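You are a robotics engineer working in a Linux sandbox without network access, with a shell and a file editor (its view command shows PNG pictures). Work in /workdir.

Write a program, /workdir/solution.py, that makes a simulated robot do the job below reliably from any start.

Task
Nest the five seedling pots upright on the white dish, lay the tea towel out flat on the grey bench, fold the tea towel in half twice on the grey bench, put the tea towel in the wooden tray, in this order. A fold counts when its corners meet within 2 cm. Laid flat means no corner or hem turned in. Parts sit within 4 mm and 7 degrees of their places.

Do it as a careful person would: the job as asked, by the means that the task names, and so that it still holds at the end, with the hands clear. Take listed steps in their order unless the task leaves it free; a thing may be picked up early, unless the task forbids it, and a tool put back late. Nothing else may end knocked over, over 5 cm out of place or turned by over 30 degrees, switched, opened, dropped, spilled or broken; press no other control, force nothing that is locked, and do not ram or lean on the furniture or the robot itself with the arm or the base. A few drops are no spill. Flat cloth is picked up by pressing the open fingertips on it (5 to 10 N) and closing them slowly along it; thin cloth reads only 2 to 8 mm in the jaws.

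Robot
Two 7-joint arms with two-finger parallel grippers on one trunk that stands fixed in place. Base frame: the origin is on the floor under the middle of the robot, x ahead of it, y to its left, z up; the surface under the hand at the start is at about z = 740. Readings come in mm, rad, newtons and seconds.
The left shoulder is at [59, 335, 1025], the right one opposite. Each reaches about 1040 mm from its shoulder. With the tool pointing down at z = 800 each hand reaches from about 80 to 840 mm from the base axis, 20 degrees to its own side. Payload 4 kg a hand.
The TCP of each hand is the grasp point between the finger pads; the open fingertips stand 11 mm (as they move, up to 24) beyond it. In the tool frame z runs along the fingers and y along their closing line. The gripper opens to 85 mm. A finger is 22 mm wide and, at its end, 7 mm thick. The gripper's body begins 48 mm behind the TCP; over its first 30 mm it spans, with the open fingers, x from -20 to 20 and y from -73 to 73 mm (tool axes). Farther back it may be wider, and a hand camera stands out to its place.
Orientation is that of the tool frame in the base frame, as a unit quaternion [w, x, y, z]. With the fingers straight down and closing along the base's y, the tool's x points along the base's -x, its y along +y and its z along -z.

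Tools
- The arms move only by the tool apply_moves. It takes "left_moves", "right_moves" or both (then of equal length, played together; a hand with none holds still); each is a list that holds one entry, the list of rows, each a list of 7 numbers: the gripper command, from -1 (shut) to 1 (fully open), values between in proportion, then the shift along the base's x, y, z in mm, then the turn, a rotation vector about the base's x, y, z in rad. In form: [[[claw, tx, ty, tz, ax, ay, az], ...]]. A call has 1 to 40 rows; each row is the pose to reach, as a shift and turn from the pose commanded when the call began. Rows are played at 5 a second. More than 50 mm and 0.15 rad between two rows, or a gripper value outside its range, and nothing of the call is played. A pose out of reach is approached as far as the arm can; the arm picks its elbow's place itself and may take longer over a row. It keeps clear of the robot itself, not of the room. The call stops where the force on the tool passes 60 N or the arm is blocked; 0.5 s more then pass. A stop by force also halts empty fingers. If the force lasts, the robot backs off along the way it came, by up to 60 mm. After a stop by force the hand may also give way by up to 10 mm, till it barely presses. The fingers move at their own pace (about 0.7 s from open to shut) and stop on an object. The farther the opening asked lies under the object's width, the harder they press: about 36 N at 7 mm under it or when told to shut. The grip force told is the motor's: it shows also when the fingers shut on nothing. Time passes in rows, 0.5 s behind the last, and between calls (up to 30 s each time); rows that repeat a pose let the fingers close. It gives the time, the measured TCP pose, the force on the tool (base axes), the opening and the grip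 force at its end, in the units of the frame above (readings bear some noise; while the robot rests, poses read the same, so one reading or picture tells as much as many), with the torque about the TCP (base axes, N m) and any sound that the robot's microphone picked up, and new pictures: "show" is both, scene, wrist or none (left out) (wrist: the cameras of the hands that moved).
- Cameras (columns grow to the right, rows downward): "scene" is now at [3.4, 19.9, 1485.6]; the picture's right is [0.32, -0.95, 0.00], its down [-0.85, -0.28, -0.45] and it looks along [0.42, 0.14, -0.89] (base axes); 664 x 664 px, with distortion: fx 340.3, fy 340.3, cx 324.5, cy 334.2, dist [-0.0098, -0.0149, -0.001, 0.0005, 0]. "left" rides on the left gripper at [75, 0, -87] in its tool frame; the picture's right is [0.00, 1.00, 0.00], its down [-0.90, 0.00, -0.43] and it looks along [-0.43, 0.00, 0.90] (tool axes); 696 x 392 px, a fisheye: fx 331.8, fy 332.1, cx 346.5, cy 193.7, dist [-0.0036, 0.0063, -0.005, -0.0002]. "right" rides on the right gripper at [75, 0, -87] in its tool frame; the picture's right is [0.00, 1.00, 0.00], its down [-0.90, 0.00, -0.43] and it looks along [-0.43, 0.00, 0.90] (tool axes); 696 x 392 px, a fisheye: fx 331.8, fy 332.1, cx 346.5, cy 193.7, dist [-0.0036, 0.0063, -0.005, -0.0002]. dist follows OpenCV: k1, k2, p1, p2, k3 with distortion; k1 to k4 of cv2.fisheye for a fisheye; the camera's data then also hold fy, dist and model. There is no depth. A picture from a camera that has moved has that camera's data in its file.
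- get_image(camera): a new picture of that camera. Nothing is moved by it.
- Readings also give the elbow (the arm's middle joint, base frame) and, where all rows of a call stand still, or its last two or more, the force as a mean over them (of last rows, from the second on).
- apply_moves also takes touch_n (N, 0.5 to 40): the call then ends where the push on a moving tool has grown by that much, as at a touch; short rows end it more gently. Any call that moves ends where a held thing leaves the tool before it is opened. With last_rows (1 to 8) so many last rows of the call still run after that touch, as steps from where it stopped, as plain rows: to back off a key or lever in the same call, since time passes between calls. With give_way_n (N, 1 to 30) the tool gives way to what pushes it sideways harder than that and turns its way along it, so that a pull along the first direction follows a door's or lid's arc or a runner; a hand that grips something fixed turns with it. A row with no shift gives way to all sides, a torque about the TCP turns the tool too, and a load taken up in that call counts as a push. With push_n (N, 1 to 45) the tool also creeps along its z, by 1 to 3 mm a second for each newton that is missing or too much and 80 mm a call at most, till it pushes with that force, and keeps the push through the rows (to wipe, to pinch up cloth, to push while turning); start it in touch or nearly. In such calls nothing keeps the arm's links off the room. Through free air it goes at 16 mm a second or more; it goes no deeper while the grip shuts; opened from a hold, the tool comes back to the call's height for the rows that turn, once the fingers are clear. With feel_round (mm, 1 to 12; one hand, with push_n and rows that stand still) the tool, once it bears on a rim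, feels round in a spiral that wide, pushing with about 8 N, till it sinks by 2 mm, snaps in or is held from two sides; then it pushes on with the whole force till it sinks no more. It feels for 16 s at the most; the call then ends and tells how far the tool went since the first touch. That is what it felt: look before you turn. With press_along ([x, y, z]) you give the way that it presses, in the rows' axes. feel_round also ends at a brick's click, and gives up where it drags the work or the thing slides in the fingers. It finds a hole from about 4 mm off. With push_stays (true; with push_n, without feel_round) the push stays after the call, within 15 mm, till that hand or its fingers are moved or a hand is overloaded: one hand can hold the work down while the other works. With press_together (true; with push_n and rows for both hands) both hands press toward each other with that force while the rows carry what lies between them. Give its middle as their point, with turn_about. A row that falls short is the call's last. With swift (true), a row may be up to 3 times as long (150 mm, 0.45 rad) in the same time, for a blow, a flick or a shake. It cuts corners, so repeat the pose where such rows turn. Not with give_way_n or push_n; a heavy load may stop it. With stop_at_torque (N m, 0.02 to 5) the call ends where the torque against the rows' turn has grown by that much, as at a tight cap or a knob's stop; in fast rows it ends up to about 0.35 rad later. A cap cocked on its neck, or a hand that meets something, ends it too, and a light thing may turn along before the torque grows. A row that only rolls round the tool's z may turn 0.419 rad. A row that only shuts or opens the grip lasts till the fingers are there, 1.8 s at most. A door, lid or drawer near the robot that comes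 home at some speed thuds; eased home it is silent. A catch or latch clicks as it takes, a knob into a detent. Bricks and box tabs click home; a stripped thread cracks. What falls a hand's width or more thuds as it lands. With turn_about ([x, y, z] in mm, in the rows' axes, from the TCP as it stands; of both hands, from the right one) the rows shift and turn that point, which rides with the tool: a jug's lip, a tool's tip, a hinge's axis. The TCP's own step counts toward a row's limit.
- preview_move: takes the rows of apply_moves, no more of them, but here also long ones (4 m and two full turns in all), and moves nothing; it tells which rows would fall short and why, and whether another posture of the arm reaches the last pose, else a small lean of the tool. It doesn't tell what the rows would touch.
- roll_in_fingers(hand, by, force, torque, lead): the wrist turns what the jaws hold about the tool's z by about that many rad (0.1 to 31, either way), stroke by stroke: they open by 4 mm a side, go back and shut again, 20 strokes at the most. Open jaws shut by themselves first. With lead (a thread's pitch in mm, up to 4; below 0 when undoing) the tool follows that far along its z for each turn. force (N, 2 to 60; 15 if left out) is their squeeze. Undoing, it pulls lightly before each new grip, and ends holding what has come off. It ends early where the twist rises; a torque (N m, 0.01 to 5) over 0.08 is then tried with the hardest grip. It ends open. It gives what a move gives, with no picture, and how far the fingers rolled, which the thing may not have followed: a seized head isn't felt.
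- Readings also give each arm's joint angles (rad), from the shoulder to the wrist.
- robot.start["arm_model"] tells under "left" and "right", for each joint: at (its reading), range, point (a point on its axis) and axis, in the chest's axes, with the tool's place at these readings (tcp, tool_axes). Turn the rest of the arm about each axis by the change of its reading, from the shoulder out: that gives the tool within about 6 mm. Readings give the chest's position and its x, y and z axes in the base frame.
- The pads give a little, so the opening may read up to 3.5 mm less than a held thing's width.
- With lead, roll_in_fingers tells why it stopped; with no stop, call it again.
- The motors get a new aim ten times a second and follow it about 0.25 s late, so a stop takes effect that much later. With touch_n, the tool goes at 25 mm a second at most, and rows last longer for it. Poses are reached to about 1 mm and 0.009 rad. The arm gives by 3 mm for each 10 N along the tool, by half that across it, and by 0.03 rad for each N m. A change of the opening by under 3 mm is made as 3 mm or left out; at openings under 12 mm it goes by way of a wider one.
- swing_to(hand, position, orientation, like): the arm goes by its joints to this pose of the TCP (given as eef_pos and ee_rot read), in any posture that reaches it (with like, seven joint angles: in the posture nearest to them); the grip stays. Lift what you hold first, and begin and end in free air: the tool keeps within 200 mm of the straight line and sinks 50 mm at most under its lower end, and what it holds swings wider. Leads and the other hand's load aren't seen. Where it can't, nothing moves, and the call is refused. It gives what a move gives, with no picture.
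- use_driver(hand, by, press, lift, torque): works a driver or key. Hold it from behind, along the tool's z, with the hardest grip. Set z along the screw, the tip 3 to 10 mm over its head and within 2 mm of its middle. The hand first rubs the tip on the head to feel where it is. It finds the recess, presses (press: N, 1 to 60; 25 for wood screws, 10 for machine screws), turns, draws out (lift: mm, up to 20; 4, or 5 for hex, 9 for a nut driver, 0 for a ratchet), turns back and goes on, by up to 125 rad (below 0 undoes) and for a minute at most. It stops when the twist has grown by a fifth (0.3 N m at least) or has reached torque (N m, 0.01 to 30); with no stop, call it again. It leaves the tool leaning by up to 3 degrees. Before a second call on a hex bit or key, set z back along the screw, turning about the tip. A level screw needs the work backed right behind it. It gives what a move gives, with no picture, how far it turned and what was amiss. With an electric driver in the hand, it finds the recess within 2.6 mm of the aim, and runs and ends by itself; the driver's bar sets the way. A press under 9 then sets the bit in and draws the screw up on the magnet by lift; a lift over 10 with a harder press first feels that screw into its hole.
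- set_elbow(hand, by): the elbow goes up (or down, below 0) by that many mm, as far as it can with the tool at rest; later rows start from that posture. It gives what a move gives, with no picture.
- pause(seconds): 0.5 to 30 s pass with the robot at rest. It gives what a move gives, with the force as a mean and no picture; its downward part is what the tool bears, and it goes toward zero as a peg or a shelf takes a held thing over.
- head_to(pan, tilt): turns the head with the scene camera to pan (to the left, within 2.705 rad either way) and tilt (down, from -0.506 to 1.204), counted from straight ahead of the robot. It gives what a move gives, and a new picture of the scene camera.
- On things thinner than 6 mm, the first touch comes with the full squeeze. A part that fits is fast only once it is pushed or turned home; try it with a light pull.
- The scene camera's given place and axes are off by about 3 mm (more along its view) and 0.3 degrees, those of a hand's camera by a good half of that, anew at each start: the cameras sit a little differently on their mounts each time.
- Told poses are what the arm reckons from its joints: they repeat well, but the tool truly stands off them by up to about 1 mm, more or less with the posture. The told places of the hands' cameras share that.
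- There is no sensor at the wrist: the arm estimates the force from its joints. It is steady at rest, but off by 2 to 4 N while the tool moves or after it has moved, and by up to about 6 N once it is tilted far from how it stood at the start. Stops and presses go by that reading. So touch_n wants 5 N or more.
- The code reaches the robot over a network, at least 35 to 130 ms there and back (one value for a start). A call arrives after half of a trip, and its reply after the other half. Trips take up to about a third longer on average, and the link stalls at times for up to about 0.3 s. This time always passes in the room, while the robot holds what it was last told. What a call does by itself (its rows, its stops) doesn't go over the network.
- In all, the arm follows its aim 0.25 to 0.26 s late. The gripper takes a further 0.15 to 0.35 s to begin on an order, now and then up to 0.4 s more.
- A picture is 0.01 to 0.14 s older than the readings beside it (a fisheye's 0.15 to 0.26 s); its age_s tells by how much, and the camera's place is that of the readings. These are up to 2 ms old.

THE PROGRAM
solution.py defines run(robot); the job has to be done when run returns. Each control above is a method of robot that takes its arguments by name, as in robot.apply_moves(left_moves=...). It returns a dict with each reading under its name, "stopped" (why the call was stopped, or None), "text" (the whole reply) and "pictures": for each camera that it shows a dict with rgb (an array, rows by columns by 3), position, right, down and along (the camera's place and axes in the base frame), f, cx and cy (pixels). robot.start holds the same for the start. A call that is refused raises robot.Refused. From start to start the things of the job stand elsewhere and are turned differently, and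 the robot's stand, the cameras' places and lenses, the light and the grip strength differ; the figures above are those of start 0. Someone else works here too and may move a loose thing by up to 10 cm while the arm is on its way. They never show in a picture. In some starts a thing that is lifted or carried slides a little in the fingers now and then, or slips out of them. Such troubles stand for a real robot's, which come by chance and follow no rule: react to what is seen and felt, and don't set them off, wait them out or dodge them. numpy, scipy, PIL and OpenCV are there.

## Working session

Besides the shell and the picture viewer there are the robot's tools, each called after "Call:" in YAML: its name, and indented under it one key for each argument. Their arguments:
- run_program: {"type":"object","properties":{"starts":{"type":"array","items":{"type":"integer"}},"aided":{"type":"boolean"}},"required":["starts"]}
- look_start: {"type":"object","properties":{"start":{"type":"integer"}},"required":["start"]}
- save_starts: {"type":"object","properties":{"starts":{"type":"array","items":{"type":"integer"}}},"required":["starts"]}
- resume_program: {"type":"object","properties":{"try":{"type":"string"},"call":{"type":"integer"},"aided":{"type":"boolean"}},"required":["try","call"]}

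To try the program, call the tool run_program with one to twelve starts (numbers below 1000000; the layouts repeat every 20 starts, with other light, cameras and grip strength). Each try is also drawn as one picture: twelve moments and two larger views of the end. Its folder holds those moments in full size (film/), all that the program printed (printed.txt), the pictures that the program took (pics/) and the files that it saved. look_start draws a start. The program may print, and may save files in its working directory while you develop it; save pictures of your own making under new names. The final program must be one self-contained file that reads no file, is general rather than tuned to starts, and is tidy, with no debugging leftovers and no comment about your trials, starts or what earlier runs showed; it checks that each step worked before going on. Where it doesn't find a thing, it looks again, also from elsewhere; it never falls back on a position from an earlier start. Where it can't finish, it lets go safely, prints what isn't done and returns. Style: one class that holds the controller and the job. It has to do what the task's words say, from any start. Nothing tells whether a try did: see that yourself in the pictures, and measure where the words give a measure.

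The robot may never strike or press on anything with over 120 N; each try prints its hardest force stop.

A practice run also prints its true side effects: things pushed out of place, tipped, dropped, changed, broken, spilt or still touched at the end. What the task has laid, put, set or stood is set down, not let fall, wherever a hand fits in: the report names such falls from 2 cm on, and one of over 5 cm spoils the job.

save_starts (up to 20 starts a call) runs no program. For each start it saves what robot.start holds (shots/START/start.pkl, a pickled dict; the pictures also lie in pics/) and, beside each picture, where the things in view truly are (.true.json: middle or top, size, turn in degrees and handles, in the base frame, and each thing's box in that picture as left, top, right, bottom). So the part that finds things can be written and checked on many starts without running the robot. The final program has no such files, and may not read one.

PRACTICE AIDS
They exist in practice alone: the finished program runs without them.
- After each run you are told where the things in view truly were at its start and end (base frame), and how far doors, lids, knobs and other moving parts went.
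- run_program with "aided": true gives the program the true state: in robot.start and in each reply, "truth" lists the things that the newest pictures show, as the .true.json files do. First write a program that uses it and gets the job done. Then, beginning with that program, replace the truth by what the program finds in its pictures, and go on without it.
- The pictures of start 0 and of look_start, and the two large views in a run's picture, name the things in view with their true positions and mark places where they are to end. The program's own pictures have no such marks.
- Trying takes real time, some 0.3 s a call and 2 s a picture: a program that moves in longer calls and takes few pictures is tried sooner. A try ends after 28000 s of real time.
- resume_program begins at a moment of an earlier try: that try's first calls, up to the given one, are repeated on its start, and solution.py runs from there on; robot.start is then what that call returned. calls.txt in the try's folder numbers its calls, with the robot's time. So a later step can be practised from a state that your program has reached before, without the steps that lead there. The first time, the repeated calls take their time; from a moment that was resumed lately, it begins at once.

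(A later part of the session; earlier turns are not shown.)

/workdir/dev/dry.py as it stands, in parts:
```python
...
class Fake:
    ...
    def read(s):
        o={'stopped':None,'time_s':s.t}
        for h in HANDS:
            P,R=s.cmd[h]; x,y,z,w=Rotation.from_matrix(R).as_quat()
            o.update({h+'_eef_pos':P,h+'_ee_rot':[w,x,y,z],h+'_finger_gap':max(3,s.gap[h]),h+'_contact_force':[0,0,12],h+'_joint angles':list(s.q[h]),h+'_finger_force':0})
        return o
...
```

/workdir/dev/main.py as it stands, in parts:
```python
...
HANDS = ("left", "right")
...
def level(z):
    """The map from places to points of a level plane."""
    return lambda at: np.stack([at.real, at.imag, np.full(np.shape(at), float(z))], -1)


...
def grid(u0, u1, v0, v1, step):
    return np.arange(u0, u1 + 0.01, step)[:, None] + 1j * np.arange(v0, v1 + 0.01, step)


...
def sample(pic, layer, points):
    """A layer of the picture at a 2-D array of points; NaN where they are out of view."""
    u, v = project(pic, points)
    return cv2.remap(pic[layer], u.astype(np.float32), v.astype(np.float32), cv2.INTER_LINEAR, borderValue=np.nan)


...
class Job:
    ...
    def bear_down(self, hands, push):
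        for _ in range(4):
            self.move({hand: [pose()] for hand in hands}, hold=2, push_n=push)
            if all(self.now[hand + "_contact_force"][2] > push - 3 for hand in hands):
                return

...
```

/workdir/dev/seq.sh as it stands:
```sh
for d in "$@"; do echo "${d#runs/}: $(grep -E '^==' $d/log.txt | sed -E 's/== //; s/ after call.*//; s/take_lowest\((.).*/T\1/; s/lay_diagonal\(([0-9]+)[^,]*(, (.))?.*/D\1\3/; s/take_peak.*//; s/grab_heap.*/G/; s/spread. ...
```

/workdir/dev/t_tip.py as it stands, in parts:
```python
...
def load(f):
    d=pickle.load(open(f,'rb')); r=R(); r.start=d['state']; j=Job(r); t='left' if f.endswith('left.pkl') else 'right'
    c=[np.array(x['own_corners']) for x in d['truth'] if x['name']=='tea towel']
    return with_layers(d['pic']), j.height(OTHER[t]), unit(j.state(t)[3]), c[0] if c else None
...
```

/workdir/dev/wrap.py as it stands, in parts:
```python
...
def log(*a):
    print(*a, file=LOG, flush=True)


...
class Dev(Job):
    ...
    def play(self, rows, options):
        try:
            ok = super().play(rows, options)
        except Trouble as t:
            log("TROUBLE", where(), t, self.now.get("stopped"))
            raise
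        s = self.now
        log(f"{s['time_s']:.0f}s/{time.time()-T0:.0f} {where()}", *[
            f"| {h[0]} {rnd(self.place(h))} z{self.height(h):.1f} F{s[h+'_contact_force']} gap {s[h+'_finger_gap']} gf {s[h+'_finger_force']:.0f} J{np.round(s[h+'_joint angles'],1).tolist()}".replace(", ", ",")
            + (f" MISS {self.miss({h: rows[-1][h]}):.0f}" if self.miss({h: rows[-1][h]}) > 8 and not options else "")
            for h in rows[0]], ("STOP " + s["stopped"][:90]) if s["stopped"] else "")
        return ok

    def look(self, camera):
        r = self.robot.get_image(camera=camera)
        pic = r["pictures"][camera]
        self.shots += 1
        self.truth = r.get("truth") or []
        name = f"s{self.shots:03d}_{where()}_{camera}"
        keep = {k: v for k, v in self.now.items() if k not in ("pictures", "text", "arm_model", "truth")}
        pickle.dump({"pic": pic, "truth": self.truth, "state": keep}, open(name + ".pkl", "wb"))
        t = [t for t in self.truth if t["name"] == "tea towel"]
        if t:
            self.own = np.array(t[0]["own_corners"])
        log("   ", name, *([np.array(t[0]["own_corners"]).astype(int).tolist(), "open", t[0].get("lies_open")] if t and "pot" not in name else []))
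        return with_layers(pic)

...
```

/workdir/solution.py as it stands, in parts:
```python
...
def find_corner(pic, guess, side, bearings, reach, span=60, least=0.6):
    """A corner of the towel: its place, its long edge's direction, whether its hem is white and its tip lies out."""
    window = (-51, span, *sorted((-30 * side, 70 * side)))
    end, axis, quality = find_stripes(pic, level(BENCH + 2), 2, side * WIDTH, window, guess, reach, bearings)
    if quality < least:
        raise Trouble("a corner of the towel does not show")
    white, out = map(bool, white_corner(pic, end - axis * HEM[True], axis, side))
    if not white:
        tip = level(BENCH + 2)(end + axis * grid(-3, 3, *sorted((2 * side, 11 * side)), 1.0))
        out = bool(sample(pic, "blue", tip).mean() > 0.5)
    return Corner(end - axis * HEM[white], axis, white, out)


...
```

```bash
cd /workdir; cat dev/both.py | head -50; cat dev/corner_sheet.py; python - <<'E'
import re,glob
for d in sorted(glob.glob('runs/025_start*')):
    L=open(d+'/log.txt').read().splitlines()
    for i,l in enumerate(L):
        if 'let_go' in l and 'lie flat' in l:
            print(d[-3:])
            k=max(j for j in range(i) if 'view_sides' in L[j] and '[[' in L[j])
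            print(L[k][:170])
            for x in L[k:i]:
                if 'find_corner' in x or 'find_stripes' in x: print('    ',x.strip()[:120])
E
```

```text
"""both.py out cols x0 x1 px stage-regex runs... : merged top view of the left+right pictures that follow each stage mark"""
import sys,pickle,os,re; sys.path.insert(0,'dev')
import numpy as np, cv2
from main import *
out,cols=sys.argv[1],int(sys.argv[2]); x0,x1,px=map(float,sys.argv[3:6]); rx=sys.argv[6]
ims=[]
for run in sys.argv[7:]:
    L=open(run+'/log.txt').read().splitlines()
    for i,l in enumerate(L):
        if re.match('== '+rx,l):
            names=[]
            for m in L[i+1:]:
                if m.startswith('=='): break
                k=re.match(r'\s+(s\d+_\w+_(left|right))',m)
                if k: names.append(k[1])
            if len(names)<2: continue
            ds=[pickle.load(open(f'{run}/{n}.pkl','rb')) for n in names[:2]]
            yc=np.mean([d['pic']['position'][1] for d in ds])
            y0,y1=yc-220,yc+220
            cells=grid(x0,x1,y0,y1,px)[::-1,::-1]
            v=[]
            for d in ds:
                pic=dict(d['pic']); pic['c']=pic['rgb'].astype(np.float32)
                v.append(np.nan_to_num(sample(pic,'c',level(742)(cells))))
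            im=np.clip(np.where((cells.imag>yc)[...,None],v[0],v[1])*1.15,0,255).astype(np.uint8)[:,:,::-1].copy()
            for t in ds[0]['truth']:
                if t['name']=='tea towel':
                    for k,c in enumerate(t['own_corners']):
                        p=(int((y1-c[1])/px),int((x1-c[0])/px)); cv2.circle(im,p,2,(0,0,255),-1)
            cv2.putText(im,run.split('start')[1]+' '+names[0][:4],(4,14),0,0.5,(0,120,0),2); ims.append(im)
while len(ims)%cols: ims.append(ims[0]*0)
cv2.imwrite(out,np.vstack([np.hstack(ims[i:i+cols]) for i in range(0,len(ims),cols)]))
print(len(ims))
import sys,glob,pickle,re; sys.path.insert(0,'dev')
import numpy as np, cv2
from main import *
out,cols,pat=sys.argv[1],int(sys.argv[2]),sys.argv[3]
ims=[]
for f in sum([sorted(glob.glob(d+'/s*'+pat+'.pkl')) for d in sys.argv[4:]],[]):
    D=pickle.load(open(f,'rb')); pic=D['pic']
    t=[t for t in D['truth'] if t['name']=='tea towel']
    if not t: continue
    c=np.array(t[0]['own_corners'],float); z=c[:,0]+1j*c[:,1]
    u,v=project(pic,c); S=4; R=45
    u0,v0=int(u.mean()),int(v.mean())
    im=np.pad(pic['rgb'],((R,R),(R,R),(0,0)))[v0:v0+2*R,u0:u0+2*R,::-1]
    if im.shape[:2]!=(2*R,2*R): continue
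    im=cv2.resize(im,None,fx=S,fy=S,interpolation=cv2.INTER_CUBIC)
    for k in range(4): cv2.circle(im,(int((u[k]-u0+R+.5)*S),int((v[k]-v0+R+.5)*S)),2,(0,0,255),-1)
    cv2.putText(im,f.split('/')[1][4:].replace('start','')+' '+f.split('/')[-1][1:4]+' %.0f'%abs(z[:,None]-z).max(),(4,16),0,.6,(0,140,0),2)
    ims.append(im)
while len(ims)%cols: ims.append(ims[0]*0)
cv2.imwrite(out,np.vstack([np.hstack(ims[i:i+cols]) for i in range(0,len(ims),cols)]))
101
    s116_view_sides_854_right [[207, -6, 744], [704, 4, 741], [698, 346, 743], [202, 336, 741]] open 1.0
     find_stripes -> (657.5+345.6j, <-178.4, 1.00)
     find_corner -> (700.2+346.8j, <-178.4, True, True)
     find_stripes -> (655.7-1.8j, <178.9, 1.00)
     find_corner -> (662.2-1.9j, <178.9, False, True)
     find_stripes -> (209.7+337.6j, <2.1, 1.00)
     find_corner -> (203.2+337.3j, <2.1, False, True)
     find_stripes -> (209.2-6.2j, <0.4, 1.00)
     find_corner -> (202.7-6.3j, <0.4, False, True)
103
    s131_view_sides_854_right [[206, 31, 741], [700, 30, 751], [698, 374, 748], [206, 366, 741]] open 0.99
     find_stripes -> (658.7+372.7j, <-177.5, 1.00)
     find_corner -> (701.4+374.6j, <-177.5, True, True)
     find_stripes -> (661.0+32.4j, <-178.8, 1.00)
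     find_corner -> (703.7+33.3j, <-178.8, True, True)
     find_stripes -> (210.5+362.3j, <0.9, 0.92)
     find_corner -> (204.0+362.2j, <0.9, False, False)
     find_stripes -> (208.5+29.5j, <-0.2, 0.98)
     find_corner -> (202.0+29.5j, <-0.2, False, True)
108
    s083_view_sides_854_right [[262, 474, 741], [675, 477, 742], [694, 145, 743], [211, 143, 742]] open 0.82
     find_stripes -> (661.8+434.6j, <-180.0, 0.69)
     find_corner -> (668.3+434.6j, <-180.0, False, False)
     find_stripes -> (655.3+146.0j, <173.3, 0.95)
     find_corner -> (697.8+141.0j, <173.3, True, True)
     find_stripes -> (273.7+470.1j, <-29.4, 0.93)
     find_corner -> (268.1+473.3j, <-29.4, False, True)
     find_stripes -> (216.0+145.0j, <-1.1, 0.99)
     find_corner -> (209.5+145.1j, <-1.1, False, True)
108
    s112_view_sides_854_right [[241, 484, 741], [733, 481, 744], [720, 156, 757], [243, 140, 747]] open 0.98
     find_stripes -> (694.5+478.7j, <-177.3, 1.00)
     find_corner -> (737.2+480.7j, <-177.3, True, True)
     find_stripes -> (696.3+137.6j, <179.4, 1.00)
     find_corner -> (702.8+137.6j, <179.4, False, True)
     find_stripes -> (251.6+480.7j, <0.2, 1.00)
     find_corner -> (245.1+480.6j, <0.2, False, True)
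     find_stripes -> (248.3+142.0j, <-1.1, 1.00)
     find_corner -> (241.8+142.1j, <-1.1, False, True)
110
    s035_view_sides_854_right [[206, 367, 741], [701, 358, 741], [701, 10, 741], [206, 23, 741]] open 1.0
     find_stripes -> (662.1+355.0j, <180.0, 1.00)
     find_corner -> (704.8+354.9j, <180.0, True, True)
     find_stripes -> (660.4+12.0j, <178.3, 1.00)
     find_corner -> (703.0+10.8j, <178.3, True, True)
     find_stripes -> (215.4+364.5j, <-1.1, 1.00)
     find_corner -> (208.9+364.7j, <-1.1, False, True)
     find_stripes -> (210.9+24.7j, <-1.6, 0.89)
     find_corner -> (204.4+24.9j, <-1.6, False, False)
110
    s112_view_sides_854_right [[707, 17, 741], [241, 19, 762], [327, 296, 741], [556, 252, 741]] open 0.69
     find_stripes -> (641.2+261.2j, <-166.9, 0.85)
     find_corner -> (647.6+262.7j, <-166.9, False, False)
     find_stripes -> (704.1+14.8j, <-173.0, 0.99)
     find_corner -> (710.5+15.6j, <-173.0, False, True)
     find_stripes -> (330.5+271.2j, <13.7, 0.98)
     find_corner -> (324.2+269.6j, <13.7, False, True)
     find_stripes -> (306.2-12.1j, <0.0, 0.91)
     find_corner -> (299.7-12.1j, <0.0, False, True)
113
    s096_view_sides_854_right [[702, 50, 741], [210, 70, 753], [209, 409, 741], [699, 390, 753]] open 1.0
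     find_stripes -> (698.2+395.8j, <-179.5, 1.00)
     find_corner -> (704.7+395.8j, <-179.5, False, True)
     find_stripes -> (696.9+52.0j, <177.4, 1.00)
     find_corner -> (703.4+51.7j, <177.4, False, True)
     find_stripes -> (255.4+404.7j, <0.1, 1.00)
     find_corner -> (212.7+404.6j, <0.1, True, True)
     find_stripes -> (249.8+65.2j, <-2.7, 1.00)
     find_corner -> (207.2+67.2j, <-2.7, True, False)
114
    s032_view_sides_854_right [[704, 355, 741], [213, 348, 755], [204, 12, 744], [700, 10, 746]] open 1.0
     find_stripes -> (695.9+354.9j, <-179.9, 1.00)
     find_corner -> (702.4+355.0j, <-179.9, False, True)
     find_stripes -> (693.6+9.0j, <178.9, 1.00)
     find_corner -> (700.1+8.9j, <178.9, False, True)
     find_stripes -> (251.6+358.2j, <0.6, 1.00)
     find_corner -> (245.1+358.2j, <0.6, False, True)
     find_stripes -> (247.1+13.4j, <-1.4, 1.00)
     find_corner -> (204.4+14.5j, <-1.4, True, True)
```

```bash
cd /workdir; cat > dev/flat_sheet.py <<'E'
"""raw crops of the four corners for every rejected flat check"""
import sys,re,pickle,glob; sys.path.insert(0,'dev')
import numpy as np, cv2
from main import *
rows=[]
for d in sys.argv[2:]:
    L=open(d+'/log.txt').read().splitlines()
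    for i,l in enumerate(L):
        if 'let_go' in l and 'lie flat' in l:
            names=[re.match(r'\s+(s\d+_\w+)',x)[1] for x in L[:i] if re.match(r'\s+s\d+_view_sides',x)][-2:]
            D=[pickle.load(open(f'{d}/{n}.pkl','rb')) for n in names]
            t=[t for t in D[0]['truth'] if t['name']=='tea towel'][0]
            if t['lies_open']<0.95: continue
            c=np.array(t['own_corners'],float); ym=c[:,1].mean(); xm=c[:,0].mean()
            ims=[]
            for k in sorted(range(4),key=lambda k:(c[k,0]<xm,c[k,1]<ym)):
                pic=dict(D[int(c[k,1]<ym)]['pic']); pic['c']=pic['rgb'].astype(np.float32)
                cells=complex(*c[k,:2])+grid(-70,70,-70,70,0.6)[::-1,::-1]
                im=np.clip(np.nan_to_num(sample(pic,'c',level(742)(cells))),0,255).astype(np.uint8)[:,:,::-1].copy()
                cv2.circle(im,(116,116),2,(0,0,255),-1)
                cv2.putText(im,d[-3:]+' z%d'%c[k,2],(4,14),0,.5,(0,140,0),2); ims.append(im)
            rows.append(np.hstack(ims))
cv2.imwrite(sys.argv[1],np.vstack(rows))
E
python dev/flat_sheet.py /tmp/a.png runs/025_start*
```

```text
(no output)
```

View /tmp/a.png

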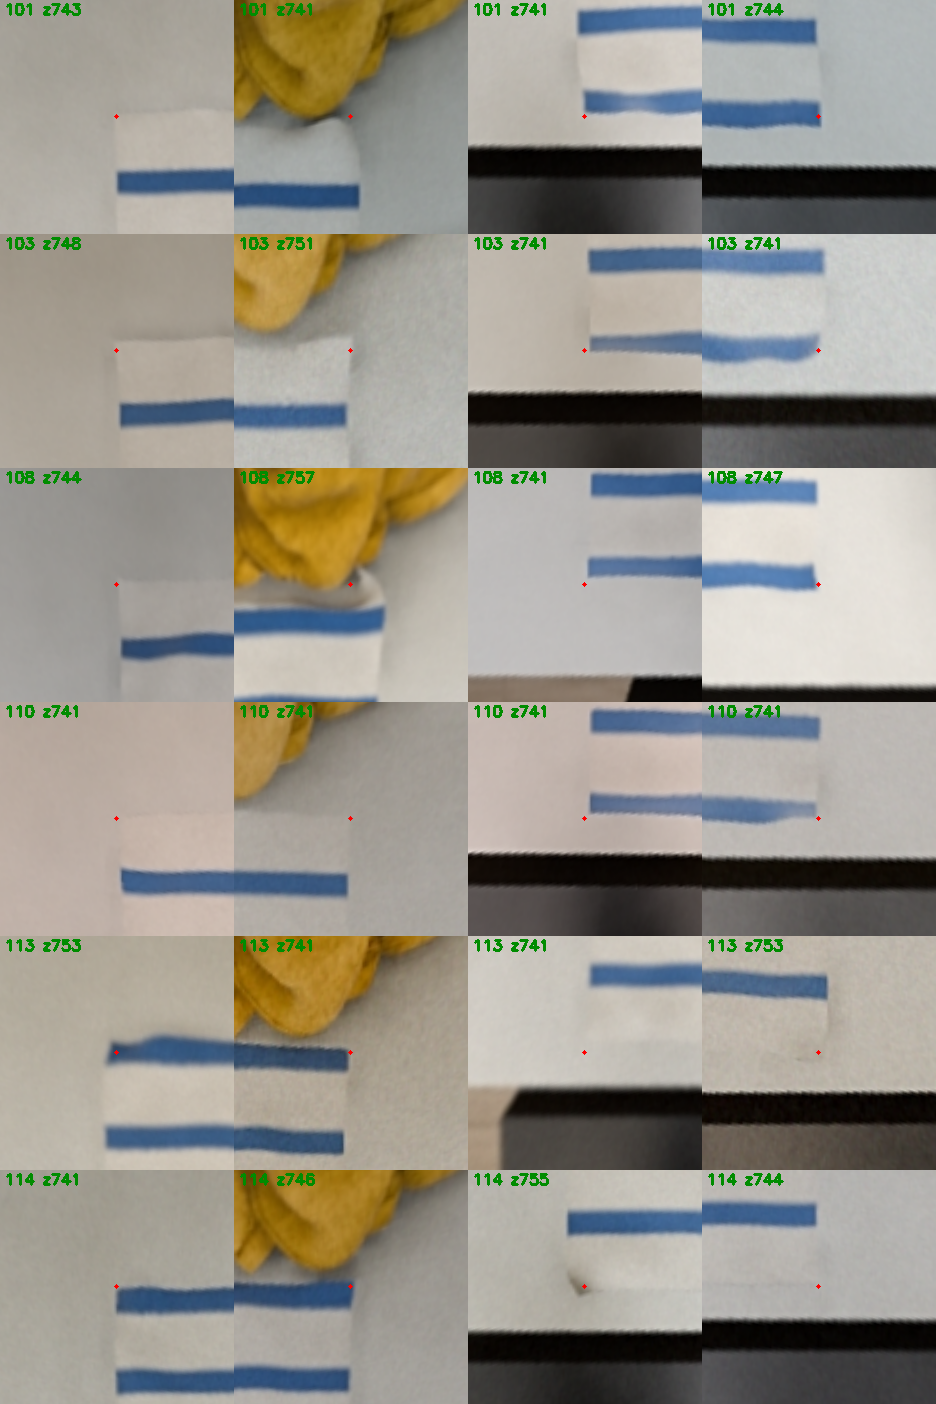

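```bash
cd /workdir; cat > dev/t_len.py <<'E'
import re,glob,sys,ast,numpy as np
for d in sys.argv[1:]:
    L=open(d+'/log.txt').read().splitlines()
    out=[]
    for i,l in enumerate(L):
        m=re.match(r"== (hand_over|lay_diagonal|take_peak|grab_heap|let_go)(.*)",l)
        if not m: continue
        t=next((x.split('s/')[0] for x in L[i:] if re.match(r'\d+s/',x)),'?')
        if m[1]=='grab_heap': out.append(f'\n   @{t} G')
        elif m[1]=='let_go': out.append(f'@{t} ['+m[2][-28:]+']')
        elif m[1]=='hand_over': out.append('h'+re.search(r'\d+',m[2])[0]+f'@{t}')
        elif m[1]=='lay_diagonal': out.append('D'+re.search(r'\d+',m[2])[0]+f'@{t}')
    print(d[5:],*out)
E
python dev/t_len.py runs/025_start*
```

```text
025_start100 
   @29 G D575@107 D572@176 @368 [ <run_path>.Trouble: done] 
   @385 G D573@455 D568@523 @725 [ <run_path>.Trouble: done]
025_start101 
   @28 G D572@109 D574@170 @367 [ <run_path>.Trouble: done] 
   @381 G D563@589 D570@655 @731 [ the towel does not lie flat]
025_start102 
   @29 G D575@113 D566@201 @393 [ <run_path>.Trouble: done] 
   @412 G D551@529 D569@592 @793 [ <run_path>.Trouble: done]
025_start103 
   @28 G D559@165 D564@232 @432 [ <run_path>.Trouble: done] 
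   @446 G D370@646 D570@717 @794 [ the towel does not lie flat]
025_start104 
   @28 G D552@100 D561@161 @373 [ <run_path>.Trouble: done] 
   @386 G D552@501 D548@559 @767 [ <run_path>.Trouble: done]
025_start108 
   @28 G D539@195 D563@288 @303 [r of the towel does not show] 
   @333 G D563@409 D526@476 @548 [ the towel does not lie flat] 
   @561 G D547@647 D569@715 @793 [ the towel does not lie flat]
025_start109 
   @28 G D561@106 D576@167 @368 [ <run_path>.Trouble: done] 
   @381 G D353@582 @613 [pose is now the measured one]
025_start110 
   @28 G D563@101 D565@172 @243 [ the towel does not lie flat] 
   @257 G D572@327 D488@401 @416 [r of the towel does not show] 
   @446 G D560@516 @534 [r of the towel does not show] 
   @564 G D556@640 D542@700 @781 [ the towel does not lie flat]
025_start112 
   @28 G D574@105 D565@171 @314 [th>.Trouble: bad second fold] 
   @327 G D309@525 @545 [uble: a pose is out of reach] 
   @564 G @577 [ouble: the towel slipped out] 
   @594 G @605 [ouble: the towel slipped out]
025_start113 
   @28 G D573@149 D567@242 @434 [ <run_path>.Trouble: done] 
   @446 G D569@517 D569@588 @666 [ the towel does not lie flat]
025_start114 
   @28 G D599@102 D567@164 @253 [ the towel does not lie flat] 
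   @268 G D561@342 D504@405 @419 [r of the towel does not show] 
   @453 G D546@521 @539 [r of the towel does not show] 
   @569 G @628 [ouble: the towel slipped out]
025_start117 
   @28 G D553@159 D566@217 @408 [ <run_path>.Trouble: done] 
   @421 G D577@525 D571@592 @595 [ouble: the towel slipped out]
```

```bash
cd /workdir; grep -n "^== " runs/025_start109/log.txt | tail -14; tail -22 runs/025_start109/log.txt | cut -c1-330
```

```text
192:== fold_again({'left': np.complex128(506+232.5j), 'ri after call 146
210:== survey_quarter left
223:== stow
246:== survey_quarter right
256:== let_go <run_path>.Trouble: done
264:== grab_heap(left) after call 200
270:== take_lowest(left) after call 205
311:== take_lowest(right) after call 237
349:== take_lowest(left) after call 267
384:== take_lowest(right) after call 294
419:== take_lowest(left) after call 321
451:== take_peak(left, 353.9) after call 346
452:== lay_diagonal(353.9, left) after call 346
472:== let_go <run_path>.Trouble: stopped in row 12 (left hand): the force on the tool passed its limit at 67 N (the readings are from after the stop) (hand on the other arm); the commanded pose is now the measured one
    ~~~~~~~~~~~^^^^^^^^^^^^^^^^^
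  File "solution.py", line 448, in travel
    raise Trouble(self.now["stopped"])
<run_path>.Trouble: stopped in row 12 (left hand): the force on the tool passed its limit at 67 N (the readings are from after the stop) (hand on the other arm); the commanded pose is now the measured one

During handling of the above exception, another exception occurred:

Traceback (most recent call last):
  File "solution.py", line 1283, in run
    job.work()
    ~~~~~~~~^^
  File "solution.py", line 1065, in work
    self.handle_towel()
    ~~~~~~~~~~~~~~~~~^^
  File "solution.py", line 1058, in handle_towel
    self.let_go()
    ~~~~~~~~~~~^^
  File "solution.py", line 1217, in let_go
    raise RuntimeError("enough")
RuntimeError: enough

    s108_run_1287_scene [[479, 117, 741], [569, 226, 741], [549, 184, 756], [383, 151, 741]] open 0.23
```

```bash
cd /workdir; sed -n '264,471p' runs/025_start109/log.txt | grep -vE "find_tip_[0-9]+ \|" | grep -v "lowest_tip -> None" | sed -E 's/J\[[^]]*\]//g; s/F\[[^]]*\]//g' | awk '/find_tip/{last=$0; next} {if(last){print last; last=""}; print}' | cut -c1-190
```

```text
== grab_heap(left) after call 200
    s053_grab_heap_701_scene [[536, -174, 753], [528, -151, 754], [515, -136, 764], [521, -137, 751]] open 0.25
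381s/1105 grab_heap_704 | l 409.3-215.3j z829.9  gap 61.2 gf 0  
385s/1110 grab_heap_705 | l 410.0-216.1j z746.1  gap 57.7 gf 3  STOP stopped in row 20 (left hand): the force on the tool changed by as much as was asked; the 
391s/1141 grab_heap_706 | l 410.6-216.7j z750.8  gap 5.2 gf 3  
394s/1156 lift_710 | l 410.3-215.1j z1146.0  gap 3.2 gf 27  
== take_lowest(left) after call 205
398s/1174 hoist_717 | l 539.7-1.0j z1610.2  gap 3.2 gf 28  
    s065_find_tip_729_right [[555, 32, 1106], [592, -24, 1098], [542, -68, 951], [549, -80, 945]] open 0.08
      lowest_tip -> (587.6, -20.1, 924.0)
425s/1270 take_lowest_751 | r 593.8+0.7j z945.1  gap 85.3 gf 0  
429s/1279 take_lowest_752 | r 593.6+0.4j z944.7  gap 3.2 gf 28  
430s/1282 take_lowest_756 | l 540.2+0.2j z1189.4  gap 3.2 gf 28  | r 593.4+0.4j z945.2  gap 3.2 gf 28  
433s/1299 hand_over_766 | l 539.1+98.1j z1291.5  gap 3.2 gf 28  | r 539.4-58.5j z1419.0  gap 3.2 gf 28  
435s/1304 hand_over_768 | l 539.9+99.9j z1289.9  gap 85.3 gf 0  
436s/1307 hand_over_769 | l 539.6+200.2j z1289.8  gap 85.3 gf 0  
== take_lowest(right) after call 237
438s/1312 hoist_717 | r 539.8+0.2j z1609.5  gap 3.2 gf 27  
    s076_find_tip_729_left [[580, 62, 959], [584, 43, 940], [503, -36, 1201], [459, -47, 1144]] open 0.08
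      lowest_tip -> (532.3, 48.8, 932.4)
465s/1405 take_lowest_751 | l 537.7+27.1j z953.2  gap 85.3 gf 0  
468s/1414 take_lowest_752 | l 538.0+27.6j z952.7  gap 4.3 gf 17  
469s/1418 take_lowest_756 | r 540.7-0.1j z1229.3  gap 3.2 gf 28  | l 538.1+27.7j z953.3  gap 4.3 gf 16  
473s/1442 hand_over_766 | r 539.5-100.2j z1276.0  gap 3.2 gf 27  | l 539.5+60.1j z1419.9  gap 4.3 gf 17  
475s/1449 hand_over_768 | r 539.5-100.2j z1275.9  gap 85.3 gf 0  
476s/1455 hand_over_769 | r 539.1-199.8j z1276.1  gap 85.3 gf 0  
== take_lowest(left) after call 267
478s/1462 hoist_717 | l 541.0+0.1j z1610.0  gap 4.3 gf 17  
    s086_find_tip_729_right [[544, -6, 1259], [557, -19, 1234], [498, -6, 999], [472, 16, 994]] open 0.09
      lowest_tip -> (512.0, -60.1, 950.4)
499s/1535 take_lowest_751 | r 518.1-38.6j z971.5  gap 85.3 gf 0  
502s/1543 take_lowest_752 | r 518.1-38.8j z971.7  gap 2.3 gf 21  
502s/1545 take_lowest_756 | l 540.2+0.0j z1269.6  gap 4.3 gf 17  | r 518.1-39.0j z972.3  gap 2.3 gf 21  
506s/1559 hand_over_766 | l 539.7+100.1j z1264.5  gap 4.3 gf 17  | r 540.2-60.2j z1419.4  gap 2.3 gf 21  
508s/1565 hand_over_768 | l 539.7+100.1j z1264.4  gap 84.7 gf 0  
510s/1569 hand_over_769 | l 539.4+199.8j z1264.5  gap 84.7 gf 0  
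== take_lowest(right) after call 294
512s/1575 hoist_717 | r 540.0+0.7j z1609.8  gap 2.3 gf 21  
    s096_find_tip_729_left [[450, 7, 957], [465, 65, 957], [594, -6, 1091], [544, -44, 1072]] open 0.09
      lowest_tip -> (495.0, 31.1, 947.7)
533s/1654 take_lowest_751 | l 501.5+9.7j z969.0  gap 84.7 gf 0  
538s/1672 take_lowest_752 | l 501.4+9.8j z969.0  gap 4.1 gf 4  
539s/1676 take_lowest_756 | r 539.8-0.2j z1269.7  gap 2.3 gf 21  | l 501.5+9.8j z969.4  gap 4.1 gf 5  
543s/1694 hand_over_766 | r 540.1-100.0j z1265.0  gap 2.3 gf 21  | l 539.1+60.2j z1419.6  gap 4.1 gf 4  
544s/1699 hand_over_768 | r 540.2-100.1j z1264.8  gap 85.3 gf 0  
546s/1703 hand_over_769 | r 539.5-200.4j z1264.8  gap 85.3 gf 0  
== take_lowest(left) after call 321
547s/1710 hoist_717 | l 540.6-0.5j z1609.5  gap 4.1 gf 4  
    s106_find_tip_729_right [[546, 43, 1216], [524, 54, 1260], [550, 47, 991], [556, -24, 948]] open 0.1
      lowest_tip -> (507.7, -54.4, 942.1)
571s/1777 take_lowest_751 | r 512.8-34.3j z962.9  gap 85.3 gf 0  
577s/1788 take_lowest_752 | r 513.4-34.0j z963.0  gap 2.3 gf 9  
578s/1790 take_lowest_756 | l 539.4-0.5j z1270.3  gap 4.3 gf 5  | r 513.3-34.0j z963.1  gap 2.3 gf 10  
== take_peak(left, 353.9) after call 346
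== lay_diagonal(353.9, left) after call 346
582s/1803 lay_diagonal_796 | l 540.3+470.2j z1129.8  gap 4.1 gf 4  | r 540.5+140.4j z1129.4  gap 2.3 gf 10  
586s/1818 lay_diagonal_797 | l 260.0+469.8j z800.0  gap 4.1 gf 4  | r 259.8+139.8j z799.3  gap 2.3 gf 10  
587s/1820 lay_diagonal_800 | l 259.9+469.9j z784.8  gap 4.1 gf 4  
589s/1824 lay_diagonal_801 | l 259.8+469.8j z785.1  gap 60.0 gf 0  
591s/1828 lay_diagonal_802 | l 259.5+520.1j z929.5  gap 0.0 gf 23  
597s/1841 take_peak_808 | l 420.6+291.3j z950.6  gap 0.0 gf 23  
    s107_take_peak_809_left [[277, 509, 741], [183, 490, 741], [231, 206, 741], [382, 203, 744]] open 0.27
      find_stripes -> (376.2+199.0j, <-153.9, 1.00)
      find_corner -> (382.1+201.8j, <-153.9, False, True)
599s/1846 take_peak_810 | l 352.2+216.7j z746.8  gap 44.7 gf 0  
600s/1849 bear_down_672 | l 352.7+216.2j z739.5  gap 45.2 gf 0  
602s/1854 take_peak_810 | l 352.0+216.3j z742.0  gap 2.9 gf 28  
604s/1858 withdraw_1038 | r 259.4+139.7j z799.8  gap 85.3 gf 0  
605s/1861 park_492 | r 259.3+140.4j z897.8  gap 85.3 gf 0  MISS 733 
606s/1863 withdraw_1038 | r 259.4+140.4j z897.4  gap 85.3 gf 0  
607s/1864 park_492 | r 259.4+140.4j z897.5  gap 85.3 gf 0  MISS 733 
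607s/1866 withdraw_1038 | r 259.4+140.4j z897.5  gap 85.3 gf 0  
608s/1868 park_492 | r 259.4+140.4j z897.5  gap 85.3 gf 0  MISS 733 
611s/1879 lift_710 | l 358.0+218.6j z1054.4  gap 2.3 gf 28  MISS 96 STOP stopped in row 12 (left hand): the force on the tool passed its limit at 67 N (the reading
```

```bash
cd /workdir; cat > dev/peak_sheet.py <<'E'
import sys,re,pickle,glob; sys.path.insert(0,'dev')
import numpy as np, cv2
from main import *
ims=[]
for spec in sys.argv[3:]:
    d,ks=spec.split(':')
    fs=sorted(glob.glob(f'runs/*_start{d}/s*take_peak*.pkl'))
    for k in map(int,ks.split(',')):
        D=pickle.load(open(fs[k],'rb')); pic=dict(D['pic']); pic['c']=pic['rgb'].astype(np.float32)
        y=pic['position'][1]-60
        x0,x1,y0,y1,px=130,560,y-300,y+260,1.6
        cells=grid(x0,x1,y0,y1,px)[::-1,::-1]
        im=np.clip(np.nan_to_num(sample(pic,'c',level(742)(cells))),0,255).astype(np.uint8)[:,:,::-1].copy()
        for t in D['truth']:
            if t['name']=='tea towel':
                for j,c in enumerate(t['own_corners']):
                    p=(int((y1-c[1])/px),int((x1-c[0])/px)); cv2.circle(im,p,2,(0,0,255),-1); cv2.putText(im,str(j),p,0,.45,(0,0,255),1)
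        cv2.putText(im,f'{d}:{k} '+fs[k][-9:-4],(4,14),0,.5,(0,140,0),2); ims.append(im)
cols=int(sys.argv[2])
while len(ims)%cols: ims.append(ims[0]*0)
cv2.imwrite(sys.argv[1],np.vstack([np.hstack(ims[i:i+cols]) for i in range(0,len(ims),cols)]))
E
python dev/peak_sheet.py /tmp/a.png 4 108:0,1,2,3 110:2,3,4,5,6 114:2,3,4 100:0,1 102:0,1
```

```text
(no output)
```

View /tmp/a.png

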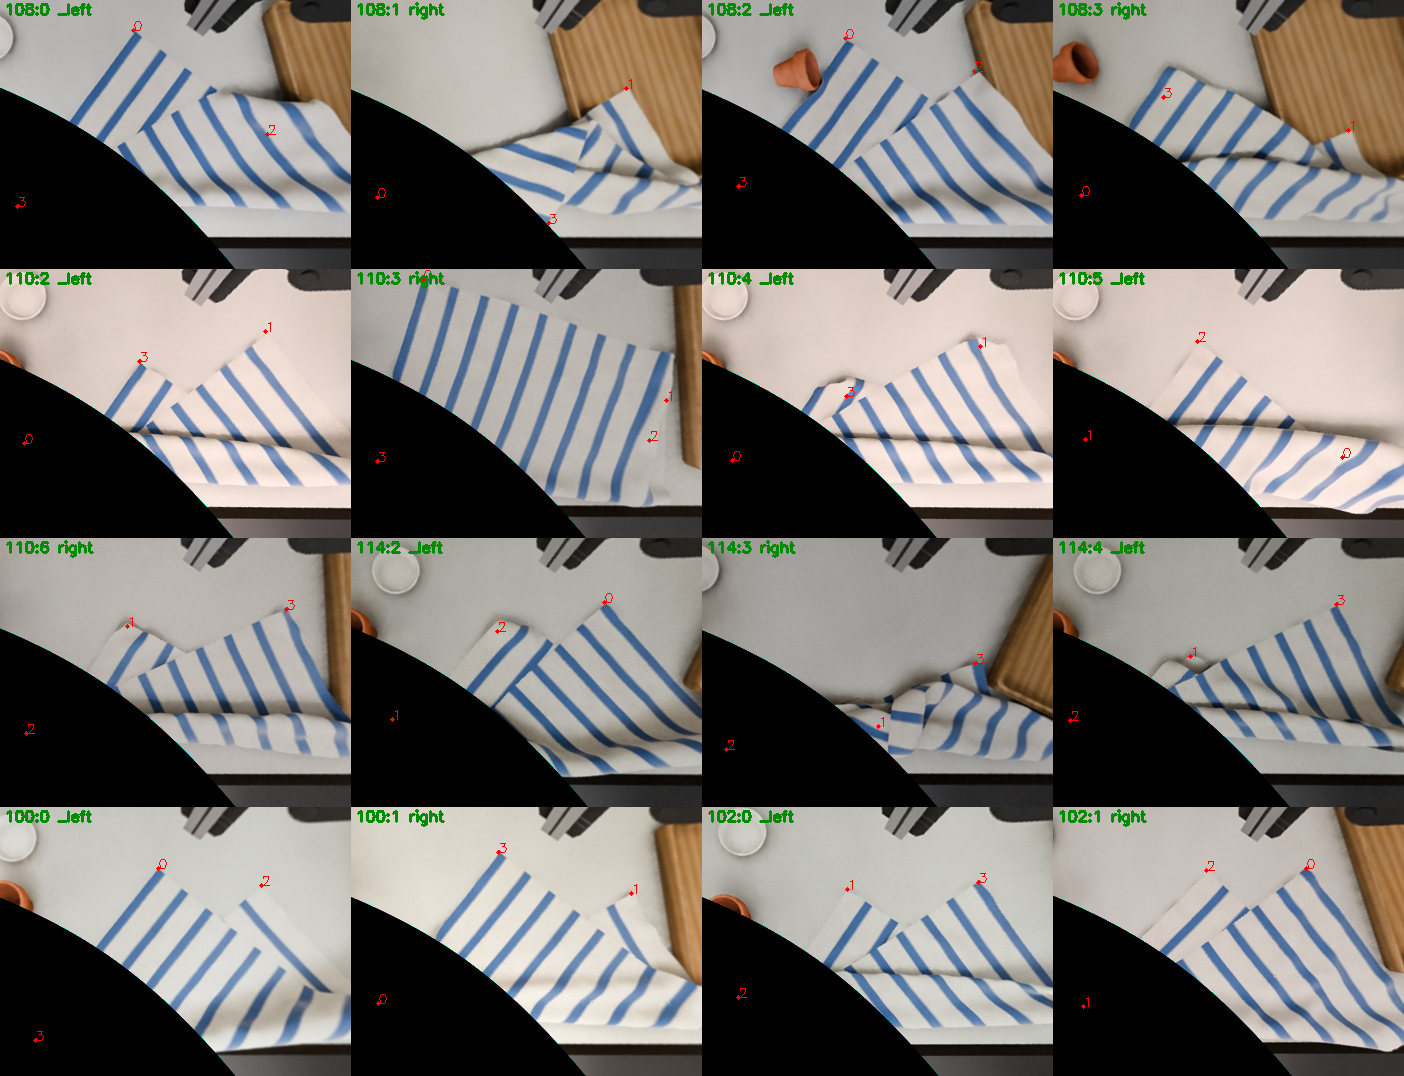

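```bash
cd /workdir; bash dev/seq.sh runs/022_* runs/023_* | sed 's/the towel//g; s/a corner of //g' | cut -c1-250; sed -n '/def take_lowest/,/def hand_over/p' dev/main_v8.py; sed -n '/def take_diagonal/,/def take_peak/p' dev/main_v8.py; grep -n "def pull" -A12 dev/main_v8.py runs/023_start80/solution.py 2>/dev/null | head -30; ls runs/023_start80 | grep -v pkl
```

```text
022_start60: G Tl Tr Tl D556l Tl D561r S F1 F2 ST [ what the hand held slipped out] G Tl Tr Tl D566l [  does not show] G Tl Tr D568l [  does not show] 
022_start62: G Tl Tr Tl D556l Tl D565r S F1 F2 ST [ done] G Tl Tr Tl D553l Tl D575r S F1 F2 ST [ done] 
022_start63: G Tl Tr D555l Tl D574r [ what the hand held slipped out] G Tl Tr D572l Tl D569r S F1 F2 ST [ what the hand held slipped out] G Tl Tr Tl D551l Tl D571r S [ a pose is out of reach] 
022_start64: G Tl Tr D574l Tl D579r S F1 F2 ST [ what the hand held slipped out] G Tl Tr Tl D586l Tl D536r S [  does not lie flat] 
022_start65: G Tl Tr D549l Tl D548r [  does not show] G Tl Tr Tl D564l [ what the hand held slipped out] G Tl Tr Tl Tr D559l [  does not show] G Tl Tr D562l Tl D579r S [  does not lie flat] 
022_start68: G Tl Tr D568l Tl D581r S F1 F2 [ a pose is out of reach] G Tl Tr Tl D598l Tl D564r [  does not show] G Tl Tr D568l Tl D575r S F1 F2 ST [ what the hand held slipped out] 
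022_start69: G Tl Tr D588l [  does not show] G Tl Tr D557l Tl D563r S F1 F2 ST [ what the hand held slipped out] G Tl Tr Tl Tr D531l Tl D588r S [  does not lie flat] 
022_start71: G Tl Tr Tl D558l Tl D569r [  does not show] G Tl Tr Tl D550l [  does not show] G Tl Tr D566l Tl D560r S F1 F2 ST [ what the hand held slipped out] 
022_start72: G Tl Tr D553l Tl D576r S F1 F2 ST [ what the hand held slipped out] G Tl Tr Tl D554l Tl D578r S [  does not lie flat] 
022_start73: G Tl Tr D562l [  does not show] G Tl Tr D560l Tl D576r S [ what the hand held slipped out] G Tl Tr Tl D576l Tl D562r [  does not show] 
022_start75: G Tl Tr D550l Tl D591r S F1 F2 ST [ what the hand held slipped out] G Tl Tr Tl D563l Tl D585r S F1 F2 ST [ what the hand held slipped out] 
022_start79: G Tl Tr D558l Tl D592r S F1 F2 ST [ what the hand held slipped out] G Tl Tr Tl D581l Tl D620r S [  does not lie flat] 
023_start80: G Tl Tr D548l Tl D564r S F1 F2 ST [ done] G Tl Tr D574l Tl D572r S F1 F2 ST [ done] 
023_start81: G Tl Tr D555l Tl D574r S [ stopped in row 1 (right hand): the arm was blocked (forearm on the robot's body); the commanded pose is now the measured one] G Tl Tr Tl D586l Tl D536r S F1 F2 ST [  slipped out] 
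023_start82: G Tl Tr D559l Tl D564r S F1 F2 ST [ done] G Tl Tr Tl D577l Tl D556r [  does not show] 
023_start83: G Tl Tr Tl Tr D539l Tl D576r S F1 F2 ST [ done] G Tl Tr Tl D564l Tl D577r S F1 F2 ST [ done] 
023_start84: G Tl Tr Tl Tr D523l Tl D548r [ a place is out of reach] G Tl Tr D547l Tl D594r S F1 F2 ST [ done] 
023_start88: G Tl Tr Tl D559l [  does not show] G Tl Tr D570l Tl D564r S F1 F2 [ bad second fold] G Tl Tr D564l Tl D573r S [  does not lie flat] 
023_start89: G Tl Tr Tl Tr D571l [  does not show] G Tl Tr Tl Tr Tl D477l [  does not show] G Tl Tr Tl D557l Tl D534r [ a place is out of reach] 
023_start90: G Tl Tr D569l Tl D574r S F1 F2 ST [ done] G Tl [  slipped out] G Tl Tr Tl Tr Tl D558l Tl D549r S [  does not lie flat] 
023_start92: G Tl Tr D583l [ a pose is out of reach] G Tl Tr [ a pose is out of reach] G Tl Tr Tl D593l [ a pose is out of reach] G Tl Tr D554l [ a pose is out of reach] 
023_start93: G Tl Tr D555l [ a pose is out of reach] G Tl Tr D578l [ a pose is out of reach] G Tl Tr D552l [ a pose is out of reach] G Tl Tr D569l [ a pose is out of reach] 
023_start94: G Tl Tr Tl Tr D557l Tl D587r S [ 's far hem does not show] G Tl Tr D554l Tl D563r S F1 F2 ST [ done] 
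023_start97: G Tl Tr D555l Tl D550r S F1 F2 ST [ done] G Tl Tr Tl D570l Tl D511r S F1 F2 ST [ done] 
    def take_lowest(self, holder):
        """Hangs the towel from one hand and takes its lowest corner with the other; gives the length between."""
        taker = OTHER[holder]
        for bearing in (1.3, 1.5, 1.2, 1.4):
            facing = heading(-bearing * SIDE[taker])
            tip = self.find_tip(holder, facing)
            if tip is None:
                continue
            at, z = tip[0], tip[1] + 21
            self.travel({taker: [pose(at - 90 * facing, z), pose(at + 22 * facing, z)]}, step=30)
            self.go(taker, pose(gap=0))
            if self.holds(taker):
                self.go(holder, pose(z=min(self.height(holder) + 110, 1615)), step=5, touch_n=5)
                length = np.hypot(abs(self.place(holder) - self.place(taker)), self.height(holder) - self.height(taker))
                self.carry({holder: [pose(z=self.height(holder) - 15)], taker: [pose()]})
                return length
            self.go(taker, pose(gap=85))
            self.travel({taker: [pose(at - 120 * facing)]})
        raise Trouble("the towel's lowest corner could not be taken")

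    def hand_over(self, holder, length):
    def take_diagonal(self):
        """Passes the towel from hand to hand till they hold opposite corners; gives the length between."""
        holder = "left"
        self.grab_heap(holder)
        for turn in range(5):
            length = self.take_lowest(holder)
            if turn and length > 558 - 12 * turn or turn == 4:
                return length
            self.hand_over(holder, length)
            holder = OTHER[holder]

    def lay_diagonal(self, length, free):
        """Lays the towel down from two opposite corners, so that the other two stick out; one hand lets go.

        Gives the places where the corners that share a hem with the left and the right one are expected.
        """
        half = length / 2 - 12
        y = 1j * (min(self.dish.imag + 5, {"left": 560, "right": 360}[free]) - half)

        def both(x, z, left, right):
            return [self.reaching("left", x + y + 1j * half, z, -1.1, -1j * left),
                    self.reaching("right", x + y - 1j * half, z, np.pi / 2, 1j * right)]

        self.carry_pairs([both(540, 1130, 0.2, 0.4)], step=35, hold=2)
        self.carry_pairs([both(590, 1090, 0.2, 0.4), both(460, 1000, 0.2, 0.3), both(350, 900, 0.3, 0.2),
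                          both(260, 800, 0.35, 0)], step=28)
        peaks = {hand: self.place(hand) + 150 - 178j * SIDE[hand] for hand in HANDS}
        self.go(free, pose(z=785))
        self.go(free, pose(gap=60))
        self.travel({free: [pose(self.place(free) + 50j * SIDE[free], 850), pose(z=930, gap=0)]})
        return peaks

    def pinch_peak(self, hand, peaks):
        """Pinches one of the corners that stick out; False where none of them shows."""
        self.travel({hand: [self.reaching(hand, peaks[OTHER[hand]] + 10, 950, SIDE[hand] * (PEAK - 1.5 * np.pi), 0)]}, hold=1)
        pic, found = self.look(hand), {}
        for name, guess in peaks.items():
            with suppress(Trouble):
                found[-SIDE[name]] = find_corner(pic, guess, -SIDE[name], -SIDE[name] * PEAK + np.arange(-6, 7) * 0.08, 100, 0.84)
        if not found:
            return False
        way = max(found, key=lambda way: (found[way].out, way * self.PREFER))
        corner, axis, *_ = found[way]
        self.pinch({hand: (corner + axis * (TAIL + 26j * way), np.angle(-axis) - way * np.pi / 2, 0)}, 2 * TAIL + 5)
        return self.holds(hand)

    def take_peak(self, hand, length, wanted):
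calls.txt
film
film.png
log.txt
pics
printed.txt
solution.py
```

```bash
cd /workdir; ls runs/025_start104/ | grep -i fold_again; python - <<'E'
import sys,glob,pickle,re; sys.path.insert(0,'dev')
import numpy as np, cv2
from main import *
ims=[]
for d in sorted(glob.glob('runs/025_start*')):
    L=open(d+'/log.txt').read().splitlines()
    for i,l in enumerate(L):
        if l.startswith('SHUT2'):
            n=re.match(r'\s+(s\d+_\w+)',L[i-1])[1]
            D=pickle.load(open(f'{d}/{n}.pkl','rb'))
            im=D['pic']['rgb'][0:300,128:568,::-1].copy()
            r=next(x for x in L[i:] if x.startswith('RES2'))
            cv2.putText(im,d[-3:]+' '+r.split()[3],(4,16),0,.6,(0,140,0),2); ims.append(im)
            s=D['state']
            print(d[-3:],r.split()[3],l[9:], [ (s[h+'_contact_force'],s[h+'_torque'],s[h+'_finger_force']) for h in HANDS])
cv2.imwrite('/tmp/a.png',np.vstack([np.hstack(ims[i:i+3]) for i in range(0,12,3)]))
E
```

```text
s041_fold_again_966_left.pkl
s042_fold_again_971_scene.pkl
s043_fold_again_973_scene.pkl
s100_fold_again_966_left.pkl
s101_fold_again_971_scene.pkl
s102_fold_again_973_scene.pkl
100 22.8 4.0 4.5 moved (2.0-39.0j, 0.0-34.0j, 0.0+32.0j, -1.0+34.0j) [([-2.0, -1.1, 9.0], [0.04, -0.23, -0.05], 27.4), ([-1.2, 0.4, 9.0], [-0.04, -0.18, -0.35], 27.7)]
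100 16.1 4.5 4.8 moved (9.0-44.0j, 11.0-41.0j, -1.0+32.0j, -1.0+34.0j) [([-1.7, -1.6, 9.4], [0.35, -0.23, -0.05], 28.4), ([2.0, 1.6, 9.3], [0.39, 0.27, -0.06], 27.7)]
101 19.7 3.9 5.1 moved (4.0-34.0j, 3.0-32.0j, -2.0+30.0j, 0.0+38.0j) [([-0.8, 0.7, 9.7], [-0.12, 0.07, -0.11], 40.0), ([1.0, -1.9, 9.2], [-0.16, -0.07, -0.18], 8.1)]
102 28.0 7.2 3.6 moved (6.0-35.0j, 7.0-35.0j, 0.0+32.0j, 1.0+38.0j) [([1.2, 1.1, 10.4], [-0.15, 0.46, -0.19], 6.3), ([0.4, 0.4, 10.0], [-0.01, -0.05, 0.07], 45.1)]
102 44.0 11.2 3.6 moved (-1.0-31.0j, -3.0-24.0j, -9.0+29.0j, -10.0+32.0j) [([0.6, 2.6, 9.4], [-0.25, 0.28, 0.08], 44.5), ([2.1, -0.9, 9.7], [-0.07, 0.25, -0.03], 45.3)]
103 12.2 4.4 5.2 moved (5.0-34.0j, 4.0-34.0j, 3.0+40.0j, 2.0+39.0j) [([-1.2, 0.4, 10.0], [0.06, -0.2, 0.03], 33.2), ([-0.7, -2.6, 8.8], [0.03, 0.02, -0.19], 7.8)]
104 16.8 5.6 5.2 moved (4.0-38.0j, 6.0-39.0j, -1.0+33.0j, 0.0+35.0j) [([0.6, -1.0, 8.7], [0.28, 0.16, 0.11], 26.0), ([2.3, 3.1, 8.6], [-0.19, 0.04, -0.18], 9.8)]
104 27.5 4.5 3.5 moved (5.0-37.0j, 5.0-36.0j, -8.0+37.0j, -9.0+37.0j) [([-0.8, -0.5, 8.0], [0.27, -0.01, -0.01], 40.3), ([3.1, 1.8, 8.6], [-0.03, 0.31, 0.01], 38.7)]
109 15.6 4.3 4.1 moved (5.0-37.0j, 5.0-37.0j, 0.0+39.0j, -1.0+38.0j) [([-0.2, 1.5, 10.2], [0.0, 0.32, -0.02], 27.9), ([1.9, -1.0, 9.3], [0.36, 0.0, 0.17], 27.5)]
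112 55.9 7.6 3.6 moved (3.0-33.0j, 2.0-25.0j, -10.0+18.0j, -9.0+22.0j) [([-3.1, 0.6, 11.6], [0.19, -0.54, 0.02], 21.4), ([1.8, 0.4, 10.3], [-0.18, -0.07, 0.0], 18.8)]
113 9.90 4.7 8.2 moved (5.0-39.0j, 7.0-39.0j, 0.0+32.0j, 0.0+37.0j) [([-0.5, -0.3, 9.3], [-0.1, 0.01, -0.02], 23.7), ([0.2, 1.1, 9.1], [-0.04, 0.12, -0.21], 15.4)]
117 20.6 6.4 5.9 moved (4.0-36.0j, 3.0-32.0j, 2.0+34.0j, -1.0+35.0j) [([2.1, 2.0, 8.9], [-0.19, 0.04, -0.04], 10.0), ([1.1, 1.9, 8.5], [-0.11, 0.03, -0.15], 6.3)]
```

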